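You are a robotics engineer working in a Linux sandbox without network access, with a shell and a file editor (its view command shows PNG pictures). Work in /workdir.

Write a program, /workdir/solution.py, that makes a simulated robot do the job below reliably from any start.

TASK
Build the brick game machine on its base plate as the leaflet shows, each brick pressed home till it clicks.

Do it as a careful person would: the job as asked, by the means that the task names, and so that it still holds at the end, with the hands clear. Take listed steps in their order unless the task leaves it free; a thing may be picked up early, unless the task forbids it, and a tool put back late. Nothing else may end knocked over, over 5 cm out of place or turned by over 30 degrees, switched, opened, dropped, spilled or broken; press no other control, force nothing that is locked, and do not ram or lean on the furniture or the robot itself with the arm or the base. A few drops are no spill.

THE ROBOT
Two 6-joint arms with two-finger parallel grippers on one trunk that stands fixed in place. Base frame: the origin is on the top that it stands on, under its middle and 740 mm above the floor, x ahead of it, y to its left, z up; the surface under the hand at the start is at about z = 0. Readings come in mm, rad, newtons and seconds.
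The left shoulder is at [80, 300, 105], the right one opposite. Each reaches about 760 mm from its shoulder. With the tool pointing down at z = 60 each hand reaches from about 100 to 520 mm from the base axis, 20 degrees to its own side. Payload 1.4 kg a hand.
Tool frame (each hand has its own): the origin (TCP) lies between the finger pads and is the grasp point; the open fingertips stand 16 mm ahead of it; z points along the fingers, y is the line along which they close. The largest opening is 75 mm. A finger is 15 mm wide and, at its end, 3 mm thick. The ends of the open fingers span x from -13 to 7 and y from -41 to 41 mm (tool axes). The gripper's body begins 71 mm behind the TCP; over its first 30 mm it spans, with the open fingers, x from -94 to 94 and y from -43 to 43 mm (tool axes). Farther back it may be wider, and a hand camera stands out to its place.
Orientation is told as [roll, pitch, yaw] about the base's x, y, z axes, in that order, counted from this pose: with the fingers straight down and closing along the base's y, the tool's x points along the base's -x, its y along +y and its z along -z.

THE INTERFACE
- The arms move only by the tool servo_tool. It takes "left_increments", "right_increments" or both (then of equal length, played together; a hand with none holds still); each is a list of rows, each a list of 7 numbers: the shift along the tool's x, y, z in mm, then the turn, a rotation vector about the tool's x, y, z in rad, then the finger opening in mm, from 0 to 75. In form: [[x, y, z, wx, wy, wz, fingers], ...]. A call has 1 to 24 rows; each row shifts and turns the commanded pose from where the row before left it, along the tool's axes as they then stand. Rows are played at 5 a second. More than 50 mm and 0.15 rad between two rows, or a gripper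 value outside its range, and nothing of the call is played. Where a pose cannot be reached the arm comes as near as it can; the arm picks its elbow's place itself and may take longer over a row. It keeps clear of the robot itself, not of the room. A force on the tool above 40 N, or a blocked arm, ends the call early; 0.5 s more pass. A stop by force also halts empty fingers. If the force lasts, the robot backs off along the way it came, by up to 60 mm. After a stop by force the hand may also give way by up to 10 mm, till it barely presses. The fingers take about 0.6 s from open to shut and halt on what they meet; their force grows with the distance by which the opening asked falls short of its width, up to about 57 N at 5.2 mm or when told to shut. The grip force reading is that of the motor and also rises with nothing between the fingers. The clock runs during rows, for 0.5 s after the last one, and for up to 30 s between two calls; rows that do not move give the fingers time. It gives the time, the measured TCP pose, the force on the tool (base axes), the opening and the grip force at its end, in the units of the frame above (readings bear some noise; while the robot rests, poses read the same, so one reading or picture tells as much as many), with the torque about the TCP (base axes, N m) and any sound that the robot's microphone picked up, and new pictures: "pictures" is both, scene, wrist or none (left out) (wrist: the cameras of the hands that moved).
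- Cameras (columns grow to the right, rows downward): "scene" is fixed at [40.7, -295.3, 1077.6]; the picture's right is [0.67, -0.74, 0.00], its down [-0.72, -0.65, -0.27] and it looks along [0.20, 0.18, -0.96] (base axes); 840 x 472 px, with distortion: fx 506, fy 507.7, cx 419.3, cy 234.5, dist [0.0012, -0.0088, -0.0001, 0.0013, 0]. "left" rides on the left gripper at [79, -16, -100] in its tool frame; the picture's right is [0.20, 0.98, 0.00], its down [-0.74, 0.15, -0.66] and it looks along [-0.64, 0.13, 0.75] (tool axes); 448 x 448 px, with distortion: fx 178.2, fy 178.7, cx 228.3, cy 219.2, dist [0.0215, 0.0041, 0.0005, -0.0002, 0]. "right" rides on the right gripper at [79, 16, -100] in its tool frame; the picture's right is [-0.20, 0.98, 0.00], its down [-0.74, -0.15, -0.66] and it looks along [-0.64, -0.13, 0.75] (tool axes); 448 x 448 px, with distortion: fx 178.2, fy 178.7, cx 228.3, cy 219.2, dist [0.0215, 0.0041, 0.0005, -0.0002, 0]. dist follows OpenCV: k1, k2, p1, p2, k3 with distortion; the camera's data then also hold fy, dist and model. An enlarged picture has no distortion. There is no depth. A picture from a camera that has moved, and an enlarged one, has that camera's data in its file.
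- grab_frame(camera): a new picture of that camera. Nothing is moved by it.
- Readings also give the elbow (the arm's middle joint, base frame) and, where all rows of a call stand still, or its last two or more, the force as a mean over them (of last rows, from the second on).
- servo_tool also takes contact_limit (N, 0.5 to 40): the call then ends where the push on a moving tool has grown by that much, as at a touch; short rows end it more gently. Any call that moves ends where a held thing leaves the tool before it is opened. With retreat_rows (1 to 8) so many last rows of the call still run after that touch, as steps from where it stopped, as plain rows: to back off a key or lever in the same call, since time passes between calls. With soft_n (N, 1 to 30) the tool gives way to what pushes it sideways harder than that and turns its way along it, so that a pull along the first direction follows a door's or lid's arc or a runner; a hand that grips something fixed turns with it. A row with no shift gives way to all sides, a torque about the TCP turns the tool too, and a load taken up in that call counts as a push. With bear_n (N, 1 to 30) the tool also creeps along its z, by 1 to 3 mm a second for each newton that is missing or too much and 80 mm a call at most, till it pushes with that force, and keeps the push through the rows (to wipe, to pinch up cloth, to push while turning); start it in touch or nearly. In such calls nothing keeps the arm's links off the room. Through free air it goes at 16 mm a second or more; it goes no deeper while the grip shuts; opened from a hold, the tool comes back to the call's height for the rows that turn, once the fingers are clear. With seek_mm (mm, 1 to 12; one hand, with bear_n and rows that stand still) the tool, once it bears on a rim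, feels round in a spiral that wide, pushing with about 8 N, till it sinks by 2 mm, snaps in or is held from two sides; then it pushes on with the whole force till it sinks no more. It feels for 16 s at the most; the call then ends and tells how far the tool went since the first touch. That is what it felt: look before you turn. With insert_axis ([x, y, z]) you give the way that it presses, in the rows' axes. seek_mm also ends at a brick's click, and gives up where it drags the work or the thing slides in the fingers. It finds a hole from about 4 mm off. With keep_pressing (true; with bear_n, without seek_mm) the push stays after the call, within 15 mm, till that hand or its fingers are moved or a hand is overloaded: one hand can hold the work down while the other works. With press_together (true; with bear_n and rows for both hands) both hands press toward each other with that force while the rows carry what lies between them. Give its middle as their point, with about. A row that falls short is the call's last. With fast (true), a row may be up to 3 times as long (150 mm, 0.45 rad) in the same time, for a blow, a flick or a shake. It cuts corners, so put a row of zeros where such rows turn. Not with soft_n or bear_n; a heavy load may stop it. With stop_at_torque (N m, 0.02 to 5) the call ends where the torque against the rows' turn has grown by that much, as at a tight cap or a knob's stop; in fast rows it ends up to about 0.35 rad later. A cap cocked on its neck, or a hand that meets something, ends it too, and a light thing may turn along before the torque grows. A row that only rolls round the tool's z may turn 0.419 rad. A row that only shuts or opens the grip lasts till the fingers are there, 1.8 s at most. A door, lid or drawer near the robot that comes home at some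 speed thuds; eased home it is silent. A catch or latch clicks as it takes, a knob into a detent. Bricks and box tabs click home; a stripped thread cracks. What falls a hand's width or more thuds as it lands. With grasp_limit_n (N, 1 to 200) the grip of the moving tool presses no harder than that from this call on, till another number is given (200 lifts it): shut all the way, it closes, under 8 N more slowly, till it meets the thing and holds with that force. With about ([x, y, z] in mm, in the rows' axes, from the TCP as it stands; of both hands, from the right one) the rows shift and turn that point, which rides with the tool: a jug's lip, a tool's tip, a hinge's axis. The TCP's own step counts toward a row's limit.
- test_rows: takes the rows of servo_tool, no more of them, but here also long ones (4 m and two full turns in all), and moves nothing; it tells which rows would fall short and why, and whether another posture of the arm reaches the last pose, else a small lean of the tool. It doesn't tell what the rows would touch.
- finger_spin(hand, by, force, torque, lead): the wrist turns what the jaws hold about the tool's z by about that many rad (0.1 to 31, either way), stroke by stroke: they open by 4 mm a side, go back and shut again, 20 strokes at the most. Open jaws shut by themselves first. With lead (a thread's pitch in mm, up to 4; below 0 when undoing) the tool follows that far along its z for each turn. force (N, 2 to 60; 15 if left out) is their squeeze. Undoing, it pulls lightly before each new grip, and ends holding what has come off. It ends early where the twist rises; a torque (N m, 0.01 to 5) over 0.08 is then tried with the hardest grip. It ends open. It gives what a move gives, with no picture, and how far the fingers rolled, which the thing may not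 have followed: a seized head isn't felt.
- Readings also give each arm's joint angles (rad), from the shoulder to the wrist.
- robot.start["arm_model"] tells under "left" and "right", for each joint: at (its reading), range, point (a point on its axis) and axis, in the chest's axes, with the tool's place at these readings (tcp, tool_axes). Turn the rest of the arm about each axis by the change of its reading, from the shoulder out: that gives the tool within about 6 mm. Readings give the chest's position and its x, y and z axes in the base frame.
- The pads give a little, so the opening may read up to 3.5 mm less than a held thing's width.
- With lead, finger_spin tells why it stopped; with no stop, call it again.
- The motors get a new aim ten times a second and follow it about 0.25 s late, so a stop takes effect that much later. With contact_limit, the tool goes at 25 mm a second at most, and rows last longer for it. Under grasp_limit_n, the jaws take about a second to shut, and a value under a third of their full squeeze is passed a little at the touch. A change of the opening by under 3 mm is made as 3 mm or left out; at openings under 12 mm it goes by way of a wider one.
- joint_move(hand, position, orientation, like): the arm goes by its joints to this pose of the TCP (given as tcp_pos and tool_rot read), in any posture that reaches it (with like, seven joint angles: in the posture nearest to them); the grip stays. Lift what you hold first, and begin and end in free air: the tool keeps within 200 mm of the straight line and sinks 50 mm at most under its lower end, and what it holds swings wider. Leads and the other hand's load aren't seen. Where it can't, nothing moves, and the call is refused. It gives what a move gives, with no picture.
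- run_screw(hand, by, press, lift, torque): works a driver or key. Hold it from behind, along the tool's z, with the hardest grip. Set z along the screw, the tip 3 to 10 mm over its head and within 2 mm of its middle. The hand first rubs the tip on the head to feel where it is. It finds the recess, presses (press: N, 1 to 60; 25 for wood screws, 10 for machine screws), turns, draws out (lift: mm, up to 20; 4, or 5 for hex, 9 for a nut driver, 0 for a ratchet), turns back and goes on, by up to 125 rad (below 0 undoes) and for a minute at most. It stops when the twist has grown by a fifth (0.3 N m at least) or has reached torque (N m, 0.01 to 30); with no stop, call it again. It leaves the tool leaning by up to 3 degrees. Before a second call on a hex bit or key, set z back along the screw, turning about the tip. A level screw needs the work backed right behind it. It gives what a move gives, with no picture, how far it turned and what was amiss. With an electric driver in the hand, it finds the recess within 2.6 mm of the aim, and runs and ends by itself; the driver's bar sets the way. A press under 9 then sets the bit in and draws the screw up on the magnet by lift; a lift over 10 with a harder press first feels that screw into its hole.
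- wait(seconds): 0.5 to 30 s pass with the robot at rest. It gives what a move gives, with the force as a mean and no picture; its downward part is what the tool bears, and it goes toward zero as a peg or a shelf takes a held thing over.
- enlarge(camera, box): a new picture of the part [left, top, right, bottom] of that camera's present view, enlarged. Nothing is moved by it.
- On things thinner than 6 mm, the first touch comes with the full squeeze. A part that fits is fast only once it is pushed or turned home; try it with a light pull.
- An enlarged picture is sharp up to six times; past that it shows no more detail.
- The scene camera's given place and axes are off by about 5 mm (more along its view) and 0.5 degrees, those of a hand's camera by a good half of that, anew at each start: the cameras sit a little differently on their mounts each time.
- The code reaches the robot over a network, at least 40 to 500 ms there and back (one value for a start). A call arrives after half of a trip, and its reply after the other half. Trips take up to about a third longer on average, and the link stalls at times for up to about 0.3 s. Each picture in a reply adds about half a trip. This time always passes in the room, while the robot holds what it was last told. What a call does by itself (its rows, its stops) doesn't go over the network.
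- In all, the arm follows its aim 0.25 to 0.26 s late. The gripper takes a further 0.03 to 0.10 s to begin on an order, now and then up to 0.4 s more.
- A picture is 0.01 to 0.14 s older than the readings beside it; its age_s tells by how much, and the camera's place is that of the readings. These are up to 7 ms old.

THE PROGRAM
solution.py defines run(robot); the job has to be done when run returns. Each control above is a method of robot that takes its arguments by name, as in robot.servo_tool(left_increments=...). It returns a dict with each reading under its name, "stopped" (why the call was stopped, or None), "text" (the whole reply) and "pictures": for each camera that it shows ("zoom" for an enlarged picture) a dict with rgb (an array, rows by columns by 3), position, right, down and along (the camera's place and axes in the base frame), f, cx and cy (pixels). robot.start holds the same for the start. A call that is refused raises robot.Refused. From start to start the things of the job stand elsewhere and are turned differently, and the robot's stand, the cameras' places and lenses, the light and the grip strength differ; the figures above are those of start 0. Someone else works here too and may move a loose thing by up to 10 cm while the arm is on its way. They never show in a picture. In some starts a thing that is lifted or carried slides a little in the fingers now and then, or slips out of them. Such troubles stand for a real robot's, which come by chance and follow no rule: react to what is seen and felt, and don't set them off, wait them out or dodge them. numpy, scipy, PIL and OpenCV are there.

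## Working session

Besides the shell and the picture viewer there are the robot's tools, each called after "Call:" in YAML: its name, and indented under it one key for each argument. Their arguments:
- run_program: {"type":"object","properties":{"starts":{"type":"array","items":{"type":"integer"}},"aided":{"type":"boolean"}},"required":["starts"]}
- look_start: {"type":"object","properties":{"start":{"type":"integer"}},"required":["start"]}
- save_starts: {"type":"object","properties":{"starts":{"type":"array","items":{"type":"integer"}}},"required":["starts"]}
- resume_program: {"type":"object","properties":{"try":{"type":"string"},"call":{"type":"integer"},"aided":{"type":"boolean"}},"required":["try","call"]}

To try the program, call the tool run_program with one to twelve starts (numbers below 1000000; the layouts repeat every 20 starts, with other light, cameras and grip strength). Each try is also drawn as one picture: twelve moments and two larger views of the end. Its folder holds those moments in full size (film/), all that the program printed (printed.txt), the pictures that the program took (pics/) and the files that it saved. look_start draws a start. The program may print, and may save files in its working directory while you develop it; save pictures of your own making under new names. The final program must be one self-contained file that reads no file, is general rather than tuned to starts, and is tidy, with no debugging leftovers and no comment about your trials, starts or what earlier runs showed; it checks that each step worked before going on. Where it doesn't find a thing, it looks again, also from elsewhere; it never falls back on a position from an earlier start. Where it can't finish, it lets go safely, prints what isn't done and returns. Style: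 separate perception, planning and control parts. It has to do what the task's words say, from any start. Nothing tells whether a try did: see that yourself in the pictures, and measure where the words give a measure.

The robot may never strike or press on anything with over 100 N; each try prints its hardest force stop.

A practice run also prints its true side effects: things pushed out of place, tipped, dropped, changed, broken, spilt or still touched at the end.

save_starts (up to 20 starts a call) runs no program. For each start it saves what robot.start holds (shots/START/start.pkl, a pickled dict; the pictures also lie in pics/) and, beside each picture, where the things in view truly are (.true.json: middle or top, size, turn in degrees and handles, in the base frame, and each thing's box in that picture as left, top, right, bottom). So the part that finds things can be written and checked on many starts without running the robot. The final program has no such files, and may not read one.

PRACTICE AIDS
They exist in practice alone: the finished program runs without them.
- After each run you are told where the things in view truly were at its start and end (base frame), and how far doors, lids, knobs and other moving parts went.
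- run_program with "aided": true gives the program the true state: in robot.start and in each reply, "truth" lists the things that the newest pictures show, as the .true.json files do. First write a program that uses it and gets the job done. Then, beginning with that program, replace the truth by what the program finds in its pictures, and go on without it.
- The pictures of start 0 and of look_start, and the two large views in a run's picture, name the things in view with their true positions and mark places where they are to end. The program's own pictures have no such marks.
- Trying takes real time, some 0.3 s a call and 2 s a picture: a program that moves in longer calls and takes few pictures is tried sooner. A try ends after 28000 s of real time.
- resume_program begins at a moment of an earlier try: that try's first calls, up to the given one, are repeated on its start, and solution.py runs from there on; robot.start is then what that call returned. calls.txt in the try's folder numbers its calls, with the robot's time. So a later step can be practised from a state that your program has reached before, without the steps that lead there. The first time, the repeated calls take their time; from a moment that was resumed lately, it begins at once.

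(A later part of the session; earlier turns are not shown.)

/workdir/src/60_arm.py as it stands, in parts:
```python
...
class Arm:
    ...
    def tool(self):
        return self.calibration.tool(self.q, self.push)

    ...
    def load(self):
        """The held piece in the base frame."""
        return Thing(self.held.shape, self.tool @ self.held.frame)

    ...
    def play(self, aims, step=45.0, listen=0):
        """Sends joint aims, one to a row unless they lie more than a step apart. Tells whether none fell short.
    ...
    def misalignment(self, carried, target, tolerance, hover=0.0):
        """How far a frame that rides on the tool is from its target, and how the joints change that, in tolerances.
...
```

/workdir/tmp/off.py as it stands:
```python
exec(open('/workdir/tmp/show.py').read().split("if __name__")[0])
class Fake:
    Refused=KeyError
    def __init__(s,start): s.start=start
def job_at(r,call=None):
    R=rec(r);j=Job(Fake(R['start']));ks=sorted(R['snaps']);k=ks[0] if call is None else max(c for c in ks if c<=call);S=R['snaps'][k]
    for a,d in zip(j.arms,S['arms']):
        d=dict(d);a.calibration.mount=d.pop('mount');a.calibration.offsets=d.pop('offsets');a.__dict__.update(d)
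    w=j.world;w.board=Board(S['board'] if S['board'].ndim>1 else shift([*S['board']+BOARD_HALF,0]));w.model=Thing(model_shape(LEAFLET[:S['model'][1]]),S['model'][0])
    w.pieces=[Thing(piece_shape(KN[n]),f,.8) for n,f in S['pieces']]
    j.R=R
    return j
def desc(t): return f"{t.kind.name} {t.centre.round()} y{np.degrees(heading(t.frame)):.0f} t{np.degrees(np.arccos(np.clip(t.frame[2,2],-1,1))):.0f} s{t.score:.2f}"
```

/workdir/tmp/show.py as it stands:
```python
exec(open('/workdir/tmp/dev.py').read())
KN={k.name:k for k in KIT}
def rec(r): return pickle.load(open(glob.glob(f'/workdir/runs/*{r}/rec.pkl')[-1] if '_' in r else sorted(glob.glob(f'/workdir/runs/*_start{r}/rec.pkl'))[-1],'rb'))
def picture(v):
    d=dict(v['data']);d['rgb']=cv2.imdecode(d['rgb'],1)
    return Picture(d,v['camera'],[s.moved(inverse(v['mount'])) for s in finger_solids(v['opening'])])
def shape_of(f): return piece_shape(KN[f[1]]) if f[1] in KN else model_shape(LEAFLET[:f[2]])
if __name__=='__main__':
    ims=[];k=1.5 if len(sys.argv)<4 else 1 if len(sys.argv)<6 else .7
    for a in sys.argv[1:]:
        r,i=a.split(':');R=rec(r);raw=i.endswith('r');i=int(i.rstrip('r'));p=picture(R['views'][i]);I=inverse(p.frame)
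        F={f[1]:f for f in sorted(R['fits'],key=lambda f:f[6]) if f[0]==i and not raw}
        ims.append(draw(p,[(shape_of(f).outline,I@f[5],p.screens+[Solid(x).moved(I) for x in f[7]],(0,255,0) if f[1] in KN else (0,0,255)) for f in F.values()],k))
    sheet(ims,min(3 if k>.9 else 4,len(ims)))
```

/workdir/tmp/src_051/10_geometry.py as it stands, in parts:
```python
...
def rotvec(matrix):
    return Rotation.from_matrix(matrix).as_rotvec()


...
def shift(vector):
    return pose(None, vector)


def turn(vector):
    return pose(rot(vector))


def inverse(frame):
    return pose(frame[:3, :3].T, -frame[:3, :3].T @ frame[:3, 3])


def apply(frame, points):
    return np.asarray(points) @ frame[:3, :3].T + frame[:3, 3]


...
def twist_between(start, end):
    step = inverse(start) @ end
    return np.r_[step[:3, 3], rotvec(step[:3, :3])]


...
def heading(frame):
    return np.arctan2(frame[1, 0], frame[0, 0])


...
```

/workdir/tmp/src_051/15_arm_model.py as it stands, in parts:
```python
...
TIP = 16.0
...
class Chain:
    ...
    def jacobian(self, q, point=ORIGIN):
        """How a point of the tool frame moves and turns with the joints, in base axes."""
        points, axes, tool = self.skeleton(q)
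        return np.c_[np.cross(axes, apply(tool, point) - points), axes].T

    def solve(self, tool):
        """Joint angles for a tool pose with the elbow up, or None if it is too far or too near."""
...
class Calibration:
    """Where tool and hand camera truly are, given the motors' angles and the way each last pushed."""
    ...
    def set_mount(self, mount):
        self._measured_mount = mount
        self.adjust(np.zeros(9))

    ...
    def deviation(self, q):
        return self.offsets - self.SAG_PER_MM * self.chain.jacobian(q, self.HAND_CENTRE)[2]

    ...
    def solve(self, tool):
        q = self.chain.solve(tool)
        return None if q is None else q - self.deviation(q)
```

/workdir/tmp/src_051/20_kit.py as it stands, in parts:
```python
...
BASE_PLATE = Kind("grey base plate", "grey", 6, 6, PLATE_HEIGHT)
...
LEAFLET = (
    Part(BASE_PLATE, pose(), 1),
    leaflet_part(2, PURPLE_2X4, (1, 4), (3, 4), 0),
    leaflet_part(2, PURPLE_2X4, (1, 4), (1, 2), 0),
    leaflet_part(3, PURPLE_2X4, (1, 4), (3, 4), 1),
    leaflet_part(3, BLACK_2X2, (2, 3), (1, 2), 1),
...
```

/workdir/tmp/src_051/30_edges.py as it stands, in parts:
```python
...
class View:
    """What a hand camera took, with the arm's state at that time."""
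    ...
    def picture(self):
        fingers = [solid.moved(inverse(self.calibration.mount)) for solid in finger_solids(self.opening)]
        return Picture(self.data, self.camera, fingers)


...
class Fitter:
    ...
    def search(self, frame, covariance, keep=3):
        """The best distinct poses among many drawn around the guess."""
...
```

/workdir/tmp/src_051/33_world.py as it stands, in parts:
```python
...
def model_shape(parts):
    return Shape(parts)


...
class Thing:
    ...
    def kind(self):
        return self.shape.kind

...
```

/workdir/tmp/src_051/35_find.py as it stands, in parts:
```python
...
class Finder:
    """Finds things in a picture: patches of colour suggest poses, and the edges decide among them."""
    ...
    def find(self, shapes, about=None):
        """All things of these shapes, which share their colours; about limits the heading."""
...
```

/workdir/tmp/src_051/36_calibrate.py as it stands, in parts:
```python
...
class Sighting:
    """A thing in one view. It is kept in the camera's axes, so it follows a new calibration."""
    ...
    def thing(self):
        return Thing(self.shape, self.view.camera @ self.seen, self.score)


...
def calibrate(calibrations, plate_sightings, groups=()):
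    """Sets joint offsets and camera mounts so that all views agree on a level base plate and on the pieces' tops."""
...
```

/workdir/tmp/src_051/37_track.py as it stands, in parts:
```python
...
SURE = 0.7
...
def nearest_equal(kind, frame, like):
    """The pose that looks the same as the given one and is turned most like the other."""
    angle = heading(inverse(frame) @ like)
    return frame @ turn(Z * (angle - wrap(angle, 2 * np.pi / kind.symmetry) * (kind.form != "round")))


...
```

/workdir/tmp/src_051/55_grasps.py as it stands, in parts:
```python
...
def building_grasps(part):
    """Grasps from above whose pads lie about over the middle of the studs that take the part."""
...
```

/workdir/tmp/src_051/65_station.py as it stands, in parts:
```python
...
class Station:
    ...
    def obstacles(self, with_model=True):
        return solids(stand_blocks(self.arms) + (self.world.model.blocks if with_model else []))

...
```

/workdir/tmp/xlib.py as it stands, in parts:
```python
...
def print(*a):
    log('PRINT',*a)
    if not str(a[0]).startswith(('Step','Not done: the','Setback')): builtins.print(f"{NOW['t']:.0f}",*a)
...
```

```bash
cd /workdir && cat > tmp/t90.py <<'E'
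exec(open('/workdir/tmp/off.py').read())
cases=[('040_start406',466,150,'right',6,3,-.15),('040_start413',847,239,'left',12,3,-.15),('041_start501',404,126,'right',6,3,-.15),('046_start605',908,246,'left',12,3,-.15),('046_start613',828,241,'left',12,3,-.15),('046_start613',866,247,'left',12,3,-.15),('046_start615',750,226,'right',12,3,-.3),('046_start617',354,109,'right',5,3,-.15),('048_start710',805,223,'right',12,1,-.3),('040_start406',1276,336,'right',17,3,-.45),('040_start414',225,79,'right',3,0,-.15),('040_start417',1122,297,'right',16,3,-.3)]
for r,c,v,hand,n,facing,pitch in cases:
    j=job_at(r,c);R=j.R;part=LEAFLET[n];studs=n in(5,6,12)
    g=[g for g in building_grasps(part) if g.facing==facing and abs(g.pitch-pitch)<.01 and g.on_studs==studs][0]
    a=[a for a in j.arms if a.hand==hand][0];tips=shift(TIP*Z)
    print(r,c,part.kind.name)
    for k in range(v+2,v+7):
        f=[f for f in R['fits'] if f[0]==k][-1];V=R['views'][k];a.q=V['q'];tool=V['camera']@inverse(V['mount'])
        frame=a.tool@inverse(tool)@f[5]
        e=a.misalignment(tips,frame@g.tool@tips,np.ones(6),4.5*(studs or n==17))[0]
        et=(e.reshape(2,3)@(frame@turn(Z*facing*np.pi/2))[:3,:3]).ravel()
        print('  err',et*[1,1,1,100,100,100],'piece',f[5][:3,3].round(1),(f[5][:2,2]*100).round(1),f'{heading(f[5])*100:.1f} s{f[6]:.2f}')
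E
python3 tmp/t90.py
```

```text
040_start406 466 purple 1x2 brick
  err [ 0.28 -4.05 -2.48 -4.65 -0.77  0.51] piece [ 230.1 -454.3    9.9] [-0.   0.1] 243.2 s0.78
  err [-1.01  1.23  0.08  0.12  0.7   0.46] piece [ 228.5 -454.6    9.7] [0.9 0.3] 243.3 s0.73
  err [ 1.5  -0.73 -0.34 -0.93  1.09  0.48] piece [ 230.2 -454.1    9.4] [1.3 1.7] 242.7 s0.71
  err [-1.77  1.38 -0.02  0.28 -0.8  -0.93] piece [ 227.9 -454.2    9.5] [ 0.6 -0.5] 242.3 s0.78
  err [ 2.35 -1.21 -0.23 -0.71  0.9   1.97] piece [ 230.2 -454.1    9.7] [1.3 1.3] 242.8 s0.68
040_start413 847 white 1x2 plate
  err [ 3.27  1.58  0.44  1.35 -2.21  0.85] piece [202.5 157.5   2.5] [0.9 0.5] 49.8 s0.50
  err [-0.73 -1.08  1.37 -0.81 -2.26 -1.67] piece [201.5 157.8   3.3] [1.5 2.7] 47.7 s0.52
  err [ 1.71  0.21 -0.69  1.47 -1.62  0.92] piece [201.7 156.8   1.9] [0.6 2.4] 48.4 s0.47
  err [-2.52  0.3   0.68 -2.23  0.85 -1.25] piece [201.2 158.7   3.3] [4. 3.] 46.0 s0.46
  err [2.85 0.45 0.92 1.23 0.69 0.26] piece [202.6 156.4   2.3] [3.1 1.8] 46.5 s0.57
041_start501 404 purple 1x2 brick
  err [ 0.36 -2.32 -0.6  -2.98  0.54 -0.05] piece [ 299.9 -336.8    9.2] [1.  0.2] 275.6 s0.78
  err [-1.82 -0.85 -1.94 -0.65 -0.02 -1.18] piece [ 299.9 -338.2    8.9] [ 1.2 -0.2] 275.0 s0.78
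  err [ 1.36 -0.02  1.53 -0.73  0.05 -0.54] piece [ 300.5 -336.4    9.5] [ 0.8 -0.1] 275.6 s0.75
  err [-3.61 -1.33 -0.82 -0.92  0.94 -1.55] piece [ 300.1 -338.6    9.5] [0.9 0.2] 275.1 s0.77
  err [ 2.16  0.04  0.23 -0.55 -0.55 -0.1 ] piece [ 300.5 -336.1    9.4] [ 1.  -0.2] 275.7 s0.78
046_start605 908 white 1x2 plate
  err [ 2.52 -1.39 -1.54 -1.11  1.71  0.6 ] piece [248.6 -21.9  10.9] [ 2.  -0.2] 157.1 s0.66
  err [-2.04 -0.84 -1.17  0.32 -2.69 -0.96] piece [247.1 -22.8  10.8] [-1.2  0.2] 156.3 s0.60
  err [ 1.69  1.03  0.85 -0.57  1.83  1.02] piece [248.7 -22.2  11.1] [2.  0.4] 157.2 s0.63
  err [-2.57 -1.35  0.53  0.04 -3.   -0.92] piece [246.7 -23.2  10.8] [-1.2  0.6] 156.1 s0.57
  err [ 2.    1.04  0.77 -1.28  1.26  0.66] piece [248.4 -22.3  11. ] [1.9 1.3] 156.3 s0.63
046_start613 828 white 1x2 plate
  err [ 1.88  1.08  0.34 -0.93 -2.08 -2.09] piece [200.2 156.9   3.6] [2.6 2.8] 46.6 s0.51
  err [-0.71  0.26  0.45 -4.69 -0.98 -4.02] piece [199.5 158.1   3.7] [7.3 5.2] 43.2 s0.48
  err [-1.18 -1.7   1.14 -0.59  1.18 -0.55] piece [197.8 157.6   4.5] [7.5 4.9] 42.8 s0.51
  err [ 4.17  1.51 -2.57  3.76 -0.13  1.82] piece [200.5 155.4   2. ] [4.4 3. ] 44.8 s0.53
  err [-2.56  0.9   0.76 -0.4   3.14  1.38] piece [199.9 158.    2.9] [6.1 1.2] 45.6 s0.50
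046_start613 866 white 1x2 plate
  err [ 2.67  0.68 -2.28 -0.69 -5.51 -1.04] piece [199.7 157.    2.1] [2.1 4.2] 47.9 s0.49
  err [ 2.92  0.39 -0.96  0.93  1.43  0.67] piece [201.5 155.1   0.7] [1.4 1.6] 48.6 s0.56
  err [-4.53 -1.1   3.69 -0.05  2.01 -1.22] piece [199.7 157.6   3.3] [2.4 1.8] 47.2 s0.52
  err [ 1.33  0.55 -2.07  0.5  -2.3   0.31] piece [200.5 156.8   1.8] [1.7 3.6] 48.1 s0.50
  err [-3.13 -0.7   1.62 -1.93  2.71 -1.55] piece [199.3 159.1   4. ] [3.9 2.5] 46.7 s0.54
046_start615 750 white 1x2 plate
  err [ 0.73  2.1  -1.84  2.49 -0.86  0.38] piece [182.5  11.8   3.7] [-0.6 -0.9] 124.6 s0.52
  err [ 0.7   0.9   1.16 -0.23  2.12 -1.  ] piece [182.9  11.9   3.7] [ 2.1 -0.9] 123.1 s0.50
  err [-1.    0.32  0.82  1.02 -7.03  3.58] piece [182.6  12.4   4.7] [-6.  -0.1] 126.0 s0.56
  err [ 1.6   0.9  -1.01  1.42  0.29 -0.82] piece [184.4  11.5   4.4] [-4.9 -0.4] 125.0 s0.52
  err [-1.03  0.21 -1.33  2.    5.78  1.95] piece [182.8  12.3   4. ] [-0.9 -2.8] 126.0 s0.46
046_start617 354 purple 1x2 brick
  err [ 3.67 -0.68 -2.21 -0.24 -2.62 -0.58] piece [ 278.3 -390.4    9. ] [1.1 0.5] 129.1 s0.71
  err [-2.    0.91 -0.25  0.63 -2.14  0.8 ] piece [ 277.7 -389.3    9.3] [-0.5  0.3] 129.7 s0.75
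  err [ 1.48 -1.45 -1.5   0.33  1.24 -0.83] piece [ 278.1 -390.4    8.6] [1.1 0.4] 129.0 s0.70
  err [-1.23 -1.37  0.17  0.05  1.09 -0.7 ] piece [ 276.8 -391.8    8.3] [1.1 0.3] 128.4 s0.69
  err [0.29 2.25 0.02 0.72 0.69 0.62] piece [ 277.3 -389.1    8.4] [ 1.4 -0.2] 129.3 s0.74
048_start710 805 white 1x2 plate
  err [ 2.51 -1.29  0.31 -1.23 -0.43 -1.02] piece [105.3 141.3   5.5] [1.  0.1] 9.9 s0.53
  err [ 0.93 -0.2  -0.46 -0.38  0.73 -0.17] piece [105.1 141.7   4.9] [1.4 0.7] 10.1 s0.50
  err [-3.16  0.66  1.44  2.66  0.71  2.49] piece [104.2 139.1   7. ] [4.3 0.2] 12.9 s0.47
  err [ 2.85 -1.1  -0.73 -1.3   0.91 -0.45] piece [104.3 141.6   5.4] [3.3 1.1] 12.7 s0.52
  err [-3.27 -0.21  1.92  5.42  0.74  5.03] piece [105.3 138.8   7.5] [8.9 0.7] 17.8 s0.52
040_start406 1276 purple 2x4 plate
  err [ 2.6  -0.37  0.46  0.97 -0.19 -0.63] piece [377.1 112.2   8.6] [ 1.2 -0.4] 153.7 s0.79
  err [-3.87  2.86  0.21  0.51  0.22  0.74] piece [372.8 115.5   8.3] [ 1.5 -0.5] 154.9 s0.79
  err [ 2.94 -2.32  0.43  0.18 -0.32 -0.78] piece [376.5 112.8   8.2] [ 1.1 -0.2] 154.1 s0.79
  err [-3.16  2.16  0.03  0.72  0.66  0.87] piece [373.2 115.2   8.4] [ 1.4 -0.4] 154.8 s0.80
  err [ 4.71 -2.15 -0.47  0.7  -0.51 -0.87] piece [377.  113.4   8.1] [ 1.1 -0.7] 153.8 s0.80
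040_start414 225 purple 2x4 brick
  err [ 0.38  1.53  2.73 -0.34 -0.91  0.51] piece [311.9  89.8   9.7] [ 0.4 -0.7] 93.9 s0.83
  err [-0.37 -2.39 -1.41 -0.33  0.1  -0.31] piece [314.5  88.    8.9] [ 0.8 -0.8] 93.2 s0.83
  err [-0.57  3.88 -1.47  0.57  0.11  0.42] piece [311.3  90.2   8.9] [ 1. -1.] 94.0 s0.83
  err [-0.32 -3.41 -1.4   0.01  0.15 -0.71] piece [314.8  88.1   9.3] [ 0.7 -0.8] 93.4 s0.82
  err [-0.61  4.86 -1.47  1.22  0.15  0.74] piece [311.3  90.3   9. ] [ 1. -1.] 94.0 s0.84
040_start417 1122 yellow 2x4 brick
  err [-8.81  1.31 -4.31 -0.62  1.56  0.28] piece [ 389.  -536.9    7.5] [0.9 0.1] 71.1 s0.78
  err [-7.72 -4.24  0.02 -0.4   0.86 -0.86] piece [ 386.7 -541.     6.9] [0.9 0.3] 70.3 s0.74
  err [-11.25   5.03  -0.15  -0.48   1.12   1.43] piece [ 388.8 -536.5    6.7] [1.  0.1] 71.3 s0.75
  err [-6.81 -3.32  0.19 -0.16  0.5  -0.74] piece [ 387.3 -540.7    6.9] [0.7 0.1] 70.3 s0.76
  err [-10.81   3.46  -0.19  -0.18   1.46   0.34] piece [ 388.  -537.5    6.7] [ 1.2 -0.1] 71.0 s0.77
```

```bash
cd /workdir; sed -n 83,126p src/15_arm_model.py; cat tmp/show.py | head -20
```

```text
def tool_pose(position, yaw=0.0, pitch=0.0, roll=0.0):
    return pose(rot(Z * yaw) @ rot(Y * pitch) @ rot(X * roll) @ TOOL_DOWN, position)


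def finger_solids(opening, sections=3):
    """Both fingers in the tool frame, section by section from the tips."""
    return [Solid([(x, side * (opening / 2 + y), z) for z, back, thickness in FINGER_SECTIONS[k:k + 2]
                   for x in (back, 6.5) for y in (0, thickness)])
            for k in range(sections) for side in (-1, 1)]


class Calibration:
    """Where tool and hand camera truly are, given the motors' angles and the way each last pushed."""

    GEAR_PLAY = np.array([2.4, 0.8, 0.6, 2.0, 1.7, 1.2]) * 1e-3
    SAG_PER_MM = np.array([0, 8, 10, 0, 0, 0]) * 1e-3 / 300
    USUAL_ERROR = np.array([4.5, 5.0, 3.0, 0.025, 0.04, 0.045])
    HAND_CENTRE = np.array([-44.0, 0, -130.0])

    def __init__(self, chain, mount):
        self.chain = chain
        middle = chain.solve(tool_pose(chain.base + [290, 0, -25]))
        self._usual_offsets = np.linalg.solve(chain.jacobian(middle), np.diag(self.USUAL_ERROR))
        self.set_mount(mount)

    def set_mount(self, mount):
        self._measured_mount = mount
        self.adjust(np.zeros(9))

    def adjust(self, values):
        """Takes the tool's error amid the workspace, then a turn of the camera about the fingertips, in usual sizes."""
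        self.offsets = self._usual_offsets @ values[:6]
        self.mount = shift(TIP * Z) @ turn(values[6:] * 0.004) @ shift(-TIP * Z) @ self._measured_mount

    def deviation(self, q):
        return self.offsets - self.SAG_PER_MM * self.chain.jacobian(q, self.HAND_CENTRE)[2]

    def tool(self, q, push=0.0):
        return self.chain.forward(q + self.deviation(q) - self.GEAR_PLAY * push)

    def solve(self, tool):
        q = self.chain.solve(tool)
        return None if q is None else q - self.deviation(q)
exec(open('/workdir/tmp/dev.py').read())
KN={k.name:k for k in KIT}
def rec(r): return pickle.load(open(glob.glob(f'/workdir/runs/*{r}/rec.pkl')[-1] if '_' in r else sorted(glob.glob(f'/workdir/runs/*_start{r}/rec.pkl'))[-1],'rb'))
def picture(v):
    d=dict(v['data']);d['rgb']=cv2.imdecode(d['rgb'],1)
    return Picture(d,v['camera'],[s.moved(inverse(v['mount'])) for s in finger_solids(v['opening'])])
def shape_of(f): return piece_shape(KN[f[1]]) if f[1] in KN else model_shape(LEAFLET[:f[2]])
if __name__=='__main__':
    ims=[];k=1.5 if len(sys.argv)<4 else 1 if len(sys.argv)<6 else .7
    for a in sys.argv[1:]:
        r,i=a.split(':');R=rec(r);raw=i.endswith('r');i=int(i.rstrip('r'));p=picture(R['views'][i]);I=inverse(p.frame)
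        F={f[1]:f for f in sorted(R['fits'],key=lambda f:f[6]) if f[0]==i and not raw}
        ims.append(draw(p,[(shape_of(f).outline,I@f[5],p.screens+[Solid(x).moved(I) for x in f[7]],(0,255,0) if f[1] in KN else (0,0,255)) for f in F.values()],k))
    sheet(ims,min(3 if k>.9 else 4,len(ims)))
```

```bash
cd /workdir && nproc && cat > tmp/t91.py <<'E'
exec(open('/workdir/tmp/off.py').read())
from multiprocessing import Pool
def one(d):
    r=d.split('/')[-2];j=job_at(r);R=j.R;A={a.hand:a for a in j.arms};F=collections.defaultdict(dict)
    for f in R['fits']:
        if f[1] not in F[f[0]] or f[6]>F[f[0]][f[1]][6]: F[f[0]][f[1]]=f
    out=[]
    def push(V):
        a=A[V['hand']];qe=a.chain.solve(V['camera']@inverse(V['mount']));return np.round((V['q']+a.calibration.deviation(V['q'])-qe)/a.calibration.GEAR_PLAY)
    P=R['pulses']
    for k in sorted(F):
        if k+1 not in F: continue
        V,W=R['views'][k:k+2]
        if V['hand']!=W['hand'] or abs(V['opening']-W['opening'])>1.5: continue
        i=[i for i,p in enumerate(P) if np.allclose(p[1],V['q'],atol=1e-9)]
        e=[i for i,p in enumerate(P) if np.allclose(p[1]+p[3],W['q'],atol=1e-9)]
        if not i or not e or not all(np.allclose(P[m][1]+P[m][3],P[m+1][1],atol=1e-9) for m in range(i[0],e[0])): continue
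        name=BASE_PLATE.name if BASE_PLATE.name in F[k] else list(F[k])[0]
        if name not in F[k+1]: continue
        f,g=F[k][name],F[k+1][name];a=A[V['hand']];tool=V['camera']@inverse(V['mount']);pt=apply(tool,TIP*Z)
        D=g[5]@inverse(f[5]);y=np.r_[apply(D,pt)-pt,rotvec(D[:3,:3])]
        after=any(np.allclose(p[1]+p[3],V['q'],atol=1e-9) for p in P)
        out.append(dict(run=r,k=k,hand=V['hand'],name=name,y=y,J=a.chain.jacobian(V['q'],TIP*Z),p0=push(V),p1=push(W),dq=W['q']-V['q'],after=after,pulses=[(p[2][0],p[3]) for p in P[i[0]:e[0]+1]],s=min(f[6],g[6])))
    return out
with Pool(6) as p: D=sum(p.map(one,sorted(glob.glob('/workdir/runs/04[0168]_start*/rec.pkl'))),[])
pickle.dump(D,open('/workdir/tmp/play.pkl','wb'));print(len(D),collections.Counter(d['name'] for d in D))
E
time python3 tmp/t91.py
cat > tmp/t92.py <<'E'
import pickle,numpy as np,collections
np.set_printoptions(precision=2,suppress=True,linewidth=200)
D=pickle.load(open('/workdir/tmp/play.pkl','rb'));w=np.array([1,1,1,100,100,100.])
def fit(D,feat):
    X=np.concatenate([np.hstack([d['J']*f for f in feat(d)])*w[:,None]*1e-3 for d in D]);y=np.concatenate([d['y']*w for d in D]);W=np.ones(len(y))
    for _ in range(8):
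        c=np.linalg.solve((X.T*W)@X+.02*np.eye(X.shape[1]),(X.T*W)@y);r=y-X@c;W=1/(1+(r/1.)**2)
    rms=lambda v:np.percentile(np.abs(v.reshape(-1,6)),80,axis=0)
    return c.reshape(-1,6),rms(y),rms(r)
if __name__=='__main__':
  for nm,S in (('pieces',[d for d in D if '2x' in d['name'] or '1x4' in d['name']]),('model',[d for d in D if 'base' in d['name']])):
    print(nm,len(S),*fit(S,lambda d:[d['p1']-d['p0']]))
    print(*fit(S,lambda d:[d['p1']-d['p0'],d['dq']*1e3]))
  for key in sorted({(d['run'],d['hand']) for d in D}):
    S=[d for d in D if (d['run'],d['hand'])==key and 'white' not in d['name'] and 'red' not in d['name']]
    if len(S)>40: print(key,len(S),fit(S,lambda d:[d['p1']-d['p0']])[0][0]+[2.4,.8,.6,2,1.7,1.2])
E
python3 tmp/t92.py
```

```text
2
4231 Counter({'grey base plate': 2914, 'purple 2x4 brick': 336, 'purple 1x2 brick': 222, 'white 1x2 plate': 176, 'purple 1x4 brick': 92, 'red round brick': 92, 'purple 2x4 plate': 91, 'black 2x4 plate': 79, 'yellow 2x4 brick': 74, 'teal sloped brick': 62, 'black 2x2 brick': 53, 'teal 2x4 brick': 40})
pieces 765 [[-2.67 -0.49 -0.46 -2.14 -1.72 -1.13]] [1.56 2.1  0.63 0.4  0.39 0.66] [0.69 0.87 0.6  0.26 0.25 0.34]
[[-1.75 -0.38 -0.53 -2.1  -1.05 -1.11]
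 [-0.19 -0.1  -0.03  0.02 -0.17 -0.02]] [1.56 2.1  0.63 0.4  0.39 0.66] [0.67 0.83 0.47 0.25 0.24 0.32]
model 2914 [[-2.44 -0.32 -0.29 -1.89 -1.62 -1.19]] [0.83 0.86 0.43 0.22 0.25 0.33] [0.48 0.51 0.38 0.14 0.16 0.22]
[[-2.76 -0.47 -0.31 -1.9  -1.6  -1.22]
 [ 0.08  0.02  0.01  0.01  0.01  0.01]] [0.83 0.86 0.43 0.22 0.25 0.33] [0.46 0.51 0.38 0.14 0.15 0.22]
('040_start400', 'right') 84 [-0.04  0.16  0.23  0.13  0.2  -0.21]
('040_start405', 'left') 74 [ 0.52  0.21  0.    0.11 -0.1  -0.14]
('040_start406', 'right') 59 [-0.43  0.13  0.52  0.03  0.09 -0.08]
('040_start407', 'left') 50 [ 0.36  0.81  0.38  0.22 -0.12 -0.3 ]
('040_start410', 'right') 68 [-0.11  0.73  0.97  0.06 -0.22  0.36]
('040_start412', 'right') 64 [-0.04 -0.03  1.05 -0.2   0.02  0.08]
('040_start413', 'left') 66 [-0.57  0.47  0.09  0.03 -0.14 -0.18]
('040_start414', 'right') 75 [-0.71  0.44  0.33  0.09  0.15 -0.18]
('040_start415', 'right') 47 [ 0.28  0.41  0.39 -0.18  0.14 -0.07]
('040_start417', 'right') 80 [-0.98  0.1   0.24 -0.23  0.3   0.16]
('041_start501', 'right') 101 [-0.21  0.49  0.46  0.12  0.17  0.35]
('041_start502', 'right') 59 [ 0.48  0.    0.6  -0.09  0.09 -0.16]
('041_start503', 'left') 51 [-0.9   0.47  0.29  0.02 -0.56  0.06]
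('041_start503', 'right') 42 [ 0.43  0.6   0.34 -0.05 -0.45  0.37]
('041_start504', 'right') 93 [ 0.47  0.07  0.22  0.07  0.21 -0.07]
('041_start506', 'right') 68 [-0.11  0.26  0.27  0.07 -0.05  0.05]
('041_start508', 'right') 73 [ 0.16  0.29  0.13  0.09  0.25 -0.24]
('041_start509', 'right') 45 [-0.13  0.44  0.6   0.1   0.22  0.03]
('041_start511', 'right') 48 [-0.15  0.96  0.06  0.11 -0.59  0.06]
('041_start512', 'right') 68 [-0.07  0.34  0.27  0.24  0.46 -0.14]
('041_start514', 'right') 78 [-0.38  0.26  0.58 -0.01  0.2  -0.06]
('041_start516', 'right') 59 [-0.45  0.1   0.05 -0.18 -0.09 -0.01]
('041_start519', 'right') 50 [-0.38  0.58  0.74 -0.02  0.02 -0.18]
('046_start600', 'right') 88 [-0.2   0.31  0.27 -0.08  0.03 -0.03]
('046_start603', 'left') 44 [-0.27  0.39  0.6   0.24 -0.36 -0.15]
('046_start604', 'right') 76 [-0.01 -0.09  0.25 -0.06 -0.15 -0.34]
('046_start605', 'left') 83 [-0.39  0.31 -0.24  0.21  0.06 -0.12]
('046_start607', 'left') 55 [-0.05  1.26  0.04  0.19  0.34  0.26]
('046_start610', 'right') 57 [ 0.41  0.5   0.23  0.14  0.23 -0.17]
('046_start613', 'left') 76 [-0.65  0.32  0.25 -0.35 -0.16 -0.03]
('046_start615', 'right') 45 [-0.45  0.19  0.69  0.66  0.04  0.01]
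('046_start616', 'right') 41 [-0.6   0.59  3.39 -0.1   0.11  0.12]
('046_start617', 'right') 86 [-0.13  0.51 -0.39 -0.15  0.09  0.05]
('046_start619', 'left') 49 [-0.05  0.63  0.73  0.17  0.14  0.32]
('048_start700', 'right') 96 [0.21 0.31 0.27 0.07 0.37 0.06]
('048_start701', 'right') 82 [-0.26  0.25  0.14 -0.14 -0.04  0.22]
('048_start702', 'right') 59 [-0.26  0.27  0.66 -0.25 -0.2   0.13]
('048_start704', 'right') 87 [-0.43  0.12  0.84 -0.16 -0.08  0.15]
('048_start706', 'left') 43 [ 0.24  0.35  0.1  -0.06  0.21 -0.13]
('048_start706', 'right') 61 [ 0.06  0.23  0.1  -0.07  0.58  0.07]
('048_start708', 'right') 66 [ 0.25  0.44 -1.08  0.21 -0.36  0.27]
('048_start709', 'right') 51 [ 0.23  0.56 -0.37 -0.18 -0.34  0.29]
('048_start710', 'right') 69 [ 0.12  0.71  0.65 -0.2   0.4  -0.05]
('048_start711', 'right') 47 [-0.3   0.68  0.69  0.09 -0.02  0.13]
('048_start712', 'right') 51 [-0.21  0.25  0.43  0.05  0.1   0.06]
('048_start714', 'right') 83 [-0.47  0.49  0.29  0.02  0.2   0.19]
('048_start719', 'right') 42 [-0.55  0.33  0.44  0.18 -0.23 -0.43]
real	0m36.607s
user	1m10.532s
sys	0m0.731s
```

```bash
cd /workdir && cat > tmp/t93.py <<'E'
exec(open('/workdir/tmp/t92.py').read().split("if __name__")[0])
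for nm,S in (('pieces after slide',[d for d in D if ('2x' in d['name'] or '1x4' in d['name']) and not d['after']]),('pieces after nudge',[d for d in D if ('2x' in d['name'] or '1x4' in d['name']) and d['after']]),('model after swing',[d for d in D if 'base' in d['name'] and not d['after']]),('model after nudge',[d for d in D if 'base' in d['name'] and d['after']])):
    c,a,b=fit(S,lambda d:[-d['p0'],d['p1']]);print(nm,len(S),'\n',c+[2.4,.8,.6,2,1.7,1.2],a,b)
E
python3 tmp/t93.py; cat src/36_calibrate.py; grep -n "push" src/*.py | grep -v "def push\|self.push(\|pushes\|\"\"\"" | cut -c1-170
```

```text
pieces after slide 476 
 [[-0.5   0.91  0.39 -0.13  0.04 -0.02]
 [-1.29 -0.17  0.21  0.11 -0.71  0.15]] [1.39 1.84 0.76 0.42 0.44 0.61] [0.7  0.86 0.46 0.27 0.26 0.35]
pieces after nudge 289 
 [[-0.01  0.1   0.16  0.12  0.4   0.21]
 [-0.12  0.1   0.08  0.04  0.19 -0.04]] [1.74 2.3  0.32 0.37 0.34 0.7 ] [0.5  0.67 0.25 0.18 0.15 0.24]
model after swing 960 
 [[ 0.2   1.09  0.17  0.03  0.04 -0.21]
 [ 0.06  0.2   0.22  0.26  0.16 -0.06]] [1.03 1.21 0.56 0.24 0.28 0.46] [0.61 0.7  0.49 0.16 0.18 0.29]
model after nudge 1954 
 [[-0.36  0.06 -0.08  0.07  0.11  0.13]
 [-0.35  0.02 -0.08  0.12 -0.04  0.12]] [0.74 0.67 0.35 0.22 0.24 0.28] [0.39 0.45 0.25 0.12 0.13 0.19]


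# =============================================================================
# Perception: calibration from the fingertips and from things seen in several views
# =============================================================================

def mount_from_fingertips(view):
    """The camera's true pose on the tool, and how well the fingertips were matched."""
    mount = view.calibration.mount
    fit = Fitter(view.picture(), Outline.of_fingertips(view.opening)).fit(
        inverse(mount), spread([3, 3, 7], 0.004, TIP * Z, mount[:3, :3]))
    return inverse(fit.frame), fit.score


class Sighting:
    """A thing in one view. It is kept in the camera's axes, so it follows a new calibration."""

    def __init__(self, view, thing):
        self.view, self.shape, self.score = view, thing.shape, thing.score
        self.seen = inverse(view.camera) @ thing.frame

    @property
    def thing(self):
        return Thing(self.shape, self.view.camera @ self.seen, self.score)


def group_sightings(sightings, reach):
    """The sightings of each thing, the best one first."""
    groups = []
    for sighting in sorted(sightings, key=lambda sighting: -sighting.score):
        thing = sighting.thing
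        match = min(groups, key=lambda group: norm(group[0].thing.centre - thing.centre), default=None)
        if match and match[0].thing.coincides(thing, reach) and all(s.view is not sighting.view for s in match):
            match.append(sighting)
        else:
            groups.append([sighting])
    return groups


def calibrate(calibrations, plate_sightings, groups=()):
    """Sets joint offsets and camera mounts so that all views agree on a level base plate and on the pieces' tops."""
    plate = plate_sightings[0].thing.frame
    plate = pose(rot(Z * heading(plate)), [*plate[:2, 3], BOARD_HEIGHT])
    quarters = [turn(Z * np.pi / 2 * np.round((heading(plate) - heading(s.thing.frame)) * 2 / np.pi))
                for s in plate_sightings]
    groups = [group for group in groups if len(group) > 1]
    views = {s.view for s in itertools.chain(plate_sightings, *groups)}

    def adopt(values):
        for calibration, own in zip(calibrations, values[3:].reshape(-1, 9)):
            calibration.adjust(own)
        return twisted(plate, np.array([values[0], values[1], 0, 0, 0, values[2] / 100]))

    def misfit(values):
        level = adopt(values)
        cameras = {view: view.camera for view in views}
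        errors = [twist_between(level, cameras[s.view] @ s.seen @ quarter) / np.repeat([0.7, 0.004], 3)
                  for s, quarter in zip(plate_sightings, quarters)]
        for group in groups:
            tops = np.array([apply(cameras[s.view] @ s.seen, s.shape.kind.height * Z) for s in group])
            rays = unit(tops - [cameras[s.view][:3, 3] for s in group])
            weights = (np.eye(3) - 0.8 * rays[:, None] * rays[..., None]).reshape(-1, 3) / 1.2
            weighted = np.einsum("ij,ij->i", weights, np.repeat(tops, 3, 0))
            errors.append(weights @ np.linalg.solve(weights.T @ weights, weights.T @ weighted) - weighted)
        return np.concatenate([*errors, values[3:]])

    values = least_squares(misfit, np.zeros(3 + 9 * len(calibrations)), method="lm", max_nfev=90).x
    return adopt(least_squares(misfit, values, loss="cauchy", f_scale=2.5, max_nfev=12).x)
src/15_arm_model.py:121:    def tool(self, q, push=0.0):
src/15_arm_model.py:122:        return self.chain.forward(q + self.deviation(q) - self.GEAR_PLAY * push)
src/30_edges.py:96:    push: np.ndarray
src/30_edges.py:101:        return self.calibration.tool(self.q, self.push) @ self.calibration.mount
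src/60_arm.py:35:        self.push = np.zeros(6)
src/60_arm.py:54:        return self.calibration.tool(self.q, self.push)
src/60_arm.py:129:        self.push = np.where(np.abs(changes[-1]) > 0.004, np.sign(changes[-1]), self.push)
src/60_arm.py:138:        self.push = np.where(np.abs(changes[-1]) > 0.004, np.sign(changes[-1]), self.push)
src/60_arm.py:173:        self.push = np.where(way != 0, way, self.push)
src/60_arm.py:189:        way = self.push[1] = 1 if apply(self.tool, point)[2] > height else -1
src/60_arm.py:224:            view = View(data, self.calibration, self.q, self.push.copy(), self.opening)
src/75_seating.py:24:        self.sunk = 0.0      # how far the last push took the piece down
```

```bash
cd /workdir && cat > tmp/t94.py <<'E'
exec(open('/workdir/tmp/off.py').read())
from multiprocessing import Pool
P0=Calibration.GEAR_PLAY.copy()
def one(d):
    r=d.split('/')[-2];j=job_at(r);R=j.R;A={a.hand:a for a in j.arms};S=[];Calibration.GEAR_PLAY=P0
    VV=[V for V in R['views'] if V['model'] is None][-13:]
    for V in VV:
        a=A[V['hand']];a.calibration.set_mount(V['mount'])
        qe=a.chain.solve(V['camera']@inverse(V['mount']));push=np.round((V['q']+a.calibration.deviation(V['q'])-qe)/P0)
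        dd=dict(V['data']);dd['rgb']=cv2.imdecode(dd['rgb'],1);v=View(dd,a.calibration,V['q'],push,V['opening'])
        S+=[Sighting(v,t) for t in Finder(v.picture(),None,j.station.obstacles(False)).find([model_shape(LEAFLET[:1])]) if t.score>SURE]
    out=[]
    for k in (-.5,0,.5,1,1.5):
        Calibration.GEAR_PLAY=P0*k;F=calibrate([a.calibration for a in j.arms],S)
        E=np.array([twist_between(F,nearest_equal(BASE_PLATE,s.thing.frame,F)) for s in S])/np.repeat([.7,.004],3)
        out.append(np.log1p((E/2.5)**2).sum()*6.25)
    print(r,len(S),np.round(out,0),flush=True);return out
with Pool(2) as p: D=p.map(one,sorted(glob.glob('/workdir/runs/04[68]_start*/rec.pkl'))[::2])
print(np.mean(D,0))
E
time python3 tmp/t94.py
```

```text
046_start600 13 [92. 69. 53. 46. 51.]
046_start607 10 [108.  91.  76.  67.  64.]
046_start604 8 [53. 45. 39. 36. 37.]
046_start613 10 [63. 49. 42. 40. 46.]
046_start616 12 [116. 104.  97.  96. 100.]
048_start700 13 [112.  95.  83.  78.  80.]
048_start702 11 [102.  90.  81.  78.  82.]
046_start618 13 [161. 148. 138. 133. 131.]
048_start706 12 [107.  96.  92.  93. 100.]
048_start711 13 [109.  90.  77.  71.  73.]
048_start709 12 [71. 62. 59. 63. 75.]
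048_start714 13 [161. 125.  96.  79.  77.]
[104.64  88.51  77.73  73.38  76.28]
real	0m31.856s
user	0m59.314s
sys	0m0.985s
```

```bash
cd /workdir; python3 - <<'E'
import glob,re
for d in sorted(glob.glob('runs/04[0168]_start*/dev.txt')):
    L=open(d,errors='ignore').read().split('\n')
    for i,l in enumerate(L):
        if 'PICK' in l and ('red round' in l and not re.search(r' t\d s',l) or 'white' in l and 'studs False' in l and 'None' not in l or any('closed to' in x for x in L[i+1:i+4])):
            rest=[]
            for x in L[i+1:i+6]:
                if 'PICK' in x: break
                if 'grasp err' in x: rest.append(re.sub(r'\s+',' ',x.split('err')[1]))
                if 'held' in x and 'left the' not in x: rest.append(' '.join(x.split('] ')[1].split()[:2]))
                if 'Setback' in x: rest.append('**'+x.split('Setback: the ')[-1][:24])
            m=re.search(r'(c\d+ v\d+)\] PICK #\d+ (\w+).*?(\[.*?\]) (y\S+ t\d+).* (left|right).*facing (\d+) pitch (\S+).*skew (\S+)',l)
            print(d[14:17],re.sub(r'\s+',' ',' '.join(m.groups())),*rest)
E
```

```text
400 c1003 v286 red [201. 16. 8.] y-93 t89 right 12 -1.22 0.00  [ 0.49 0.58 -0. 0.21 0.23 0.96] pulses 1 s0.70 held 14.4 **right arm was stopped: s
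400 c1040 v296 red [ 32. -79. 8.] y69 t90 right 12 -1.05 0.00  [-0.46 -0.22 1.2 0.43 -0.96 -0.41] pulses 1 s0.73 held 14.0
405 c722 v218 white [178. 298. 11.] y58 t23 left 0 0.52 0.00  [-1.13 -0.2 1.7 -0.54 1.17 0.38] pulses 6 s0.64 held 14.8
406 c898 v249 white [198. 222. 14.] y166 t1 left 1 -0.35 0.00  [ 0.83 -1.07 2.16 1.87 -0.06 0.07] pulses 2 s0.56 held 30.5
406 c1005 v271 red [ 147. -231. 17.] y-93 t90 right 4 1.40 0.00  [ 0.7 -1.12 -0.1 0.06 0.72 -0.71] pulses 1 s0.75 held 14.6
406 c1029 v275 red [228. 42. 18.] y-60 t90 left 12 -0.87 0.00  [ 0.38 -0.27 -2.03 -0.44 0.4 0.06] pulses 0 s0.77 held 14.4
409 c746 v214 white [ 136. -130. 6.] y105 t2 right 3 0.35 0.00  [ 0.59 1.44 1.36 0.11 -0.38 -0.79] pulses 7 s0.73 held 30.2
414 c944 v247 white [ 143. -292. 9.] y11 t0 right 3 0.52 0.35  [-0.24 0.1 -0.24 0.34 0.38 0.41] pulses 5 s0.70 held 30.4
417 c948 v252 red [209. 126. 14.] y-90 t89 right 4 0.70 0.00  [ 0.55 0.47 0.99 0.71 -0.36 0.01] pulses 8 s0.77 held 14.3
418 c682 v206 white [127. 156. 6.] y107 t0 left 3 0.35 0.00  [-0.1 -1.39 0.92 0.63 -0.1 0.13] pulses 1 s0.69 held 30.4
503 c732 v221 white [228. 269. 15.] y159 t22 left 2 0.52 0.00  [-0.58 1.39 0.78 -0.25 0.18 -0.23] pulses 5 s0.63 held 14.8
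506 c920 v275 white [197. 221. 15.] y166 t1 left 1 -0.35 0.00  [ 1.02 0.37 1.81 1.46 0.03 -0.26] pulses 5 s0.63 **fingers closed to 0 mm o
506 c940 v278 white [198. 222. 15.] y167 t1 left 3 0.35 0.00 **white 1x2 plate does not
506 c944 v279 white [189. 196. 15.] y160 t1 left 1 0.35 0.00  [-0.69 0.46 1.01 0.69 0.03 -0.4 ] pulses 2 s0.72 held 30.4
506 c1063 v304 red [ 145. -237. 8.] y-93 t90 right 4 1.92 0.00  [ 0.14 -0.2 -0.26 -0.28 -0.62 -0.03] pulses 1 s0.76 **fingers closed to 0 mm o
506 c1081 v307 red [ 147. -237. 11.] y-93 t90 right 4 1.57 0.00  [ 0.44 -0.52 -1.37 -0.04 0.44 0.01] pulses 0 s0.77 held 14.6
506 c1104 v311 red [229. 38. 19.] y-60 t90 left 12 -0.87 0.00  [ 1.03 -1.26 -1.4 0.02 0.68 -0.09] pulses 0 s0.75 held 14.4
508 c813 v226 white [ 183. -259. 6.] y-4 t0 right 1 0.35 0.00  [-0.48 0.27 1.66 -0.43 0.21 -0.02] pulses 1 s0.71 held 30.4
509 c795 v220 white [ 133. -133. 5.] y105 t1 left 1 -0.35 0.00  [-0.26 -1.69 5.66 1.74 -0.12 0.67] pulses 5 s0.57 held 30.7
511 c761 v212 white [215. 131. 13.] y167 t24 left 2 0.17 0.00  [-0.32 1.6 0.4 -0.68 0.47 0.22] pulses 4 s0.63 held 14.9
514 c939 v238 white [ 144. -292. 7.] y12 t1 right 3 0.52 0.35  [-0.54 1.11 0.02 1.33 0.88 -0.1 ] pulses 8 s0.67 held 31.1
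516 c769 v216 white [168. -5. 12.] y131 t20 left 1 -0.35 0.00  [ 0.26 -1.07 4.23 1.09 0.41 0.3 ] pulses 1 s0.67 held 30.8
516 c876 v237 red [151. 54. 8.] y-91 t90 left 12 -1.22 0.18  [-0.64 -0.93 -1.58 0.06 -0.04 0.4 ] pulses 0 s0.74 **fingers closed to 0 mm o
516 c900 v239 red [153. 52. 10.] y-91 t89 left 12 -1.22 0.18 **red round brick does not
516 c911 v241 red [148. -47. 13.] y-91 t88 right 12 -1.22 0.35  [ 1.02 -0.02 0.74 -0.84 0.19 0.44] pulses 1 s0.66 **fingers closed to 0 mm o
516 c935 v244 red [149. -53. 10.] y-91 t89 left 12 -1.75 0.00  [ 0.16 -1.08 2.15 0.37 0.07 0.45] pulses 1 s0.57 held 14.4
516 c962 v249 red [267. 118. 17.] y30 t90 right 4 0.70 0.00  [-0.78 1.36 0.21 -0.04 0.62 0.17] pulses 3 s0.68 held 14.4
600 c1184 v364 red [203. 20. 15.] y-91 t90 right 12 -1.22 0.00  [ 0.91 -0.52 0.88 -0.18 0.76 0.3 ] pulses 6 s0.73 **fingers closed to 0 mm o
600 c1211 v369 red [204. 22. 10.] y-92 t89 right 4 0.70 0.18 **red round brick does not
600 c1222 v371 red [207. 72. 15.] y-89 t90 right 12 -1.05 0.00  [ 1.22 0.31 -0.56 0.37 -0.58 -0.39] pulses 5 s0.73 held 14.0
603 c678 v209 white [229. 269. 12.] y160 t22 left 2 0.52 0.00  [-0.84 0.37 1.07 1.36 0.43 -0.3 ] pulses 3 s0.56 held 14.8
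605 c796 v224 white [182. 297. 13.] y58 t23 left 0 0.52 0.00  [ 0.09 0.95 1.78 0.05 1.29 -0.2 ] pulses 3 s0.66 held 15.0
616 c802 v232 white [171. -8. 13.] y132 t21 left 1 -0.35 0.00  [ 0.34 -1.15 3.34 1.18 0.71 -0.1 ] pulses 3 s0.68 held 30.8
616 c909 v254 red [152. 53. 8.] y-92 t90 left 12 -1.22 0.18  [-0.31 -0.59 -2.65 0.08 0.91 0.78] pulses 0 s0.68 **fingers closed to 0 mm o
616 c933 v256 red [152. 51. 9.] y-92 t89 left 12 -1.22 0.18
616 c1008 v262 red [152. 37. 10.] y-91 t89 right 12 -1.57 0.00  [-0.32 -0.47 -0.62 0.24 0.07 -0.06] pulses 1 s0.74 held 14.6
616 c1036 v267 red [ 310. -320. 17.] y-30 t89 right 12 -1.05 0.00  [ 1.12 0.8 -0.76 -0.24 -0.89 -0.1 ] pulses 1 s0.78 held 14.4
617 c1057 v286 red [207. 126. 11.] y-88 t86 left 12 -1.05 0.00  [ 1.34 -1.07 -1.11 0.47 -0.41 -0.15] pulses 0 s0.83 held 14.2
618 c676 v200 white [127. 155. 6.] y107 t0 left 3 0.35 0.00  [-0.91 -0.24 1.72 -0.84 0.68 0.17] pulses 2 s0.68 held 30.6
700 c1203 v330 red [206. 20. 9.] y-91 t89 right 12 -1.22 0.00  [ 1.57 0.2 0.49 -0.48 -0.54 0.78] pulses 7 s0.70 **fingers closed to 0 mm o
700 c1232 v335 red [204. 21. 11.] y-92 t92 left 12 -1.22 0.00  [-0.18 -0.25 -1.3 0.31 0.63 0.01] pulses 0 s0.83 **fingers closed to 0 mm o
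700 c1251 v337 red [204. 28. 11.] y-91 t90 right 4 0.70 0.18  [ 1.21 -0.47 -0.18 -0.75 1.1 -0.68] pulses 3 s0.62 held 14.3
706 c790 v232 white [199. 221. 15.] y166 t0 left 1 -0.35 0.00  [ 0.53 0.07 2.19 1.86 0.27 -0.01] pulses 3 s0.56 held 30.5
706 c896 v254 red [ 145. -238. 8.] y-93 t90 right 4 1.92 0.18  [ 1.3 -0.88 -0.12 0.05 -0.03 0.31] pulses 1 s0.80 **fingers closed to 0 mm o
706 c915 v256 red [ 146. -237. 11.] y-93 t89 right 4 1.57 0.18  [ 2.14 -0.13 -2.05 0.76 0.73 -0.11] pulses 15 s0.72 held 14.4
706 c956 v263 red [226. 19. 19.] y-60 t90 left 12 -0.87 0.00  [ 0.41 0.14 -0.43 0.49 -0.92 -0.16] pulses 5 s0.65 held 14.5
708 c742 v210 white [ 184. -259. 7.] y-4 t0 right 1 0.35 0.00  [-0.9 -0.95 0.85 -0.36 0.05 0.86] pulses 2 s0.70 held 30.3
709 c817 v233 white [ 136. -131. 6.] y104 t1 right 3 0.35 0.00  [-0.01 -1.29 2.37 -0.8 0.35 -0.59] pulses 1 s0.72 held 30.6
711 c780 v217 white [217. 132. 11.] y168 t23 left 2 0.17 0.00  [-0.19 0.76 1.08 -0.96 0.23 -0.09] pulses 4 s0.61 held 15.0
714 c810 v247 white [ 146. -290. 9.] y12 t0 right 3 0.52 0.35  [-0.2 -2.23 0.68 1.37 0.8 -0.12] pulses 11 s0.73 held 30.4 **right arm was stopped: s
```

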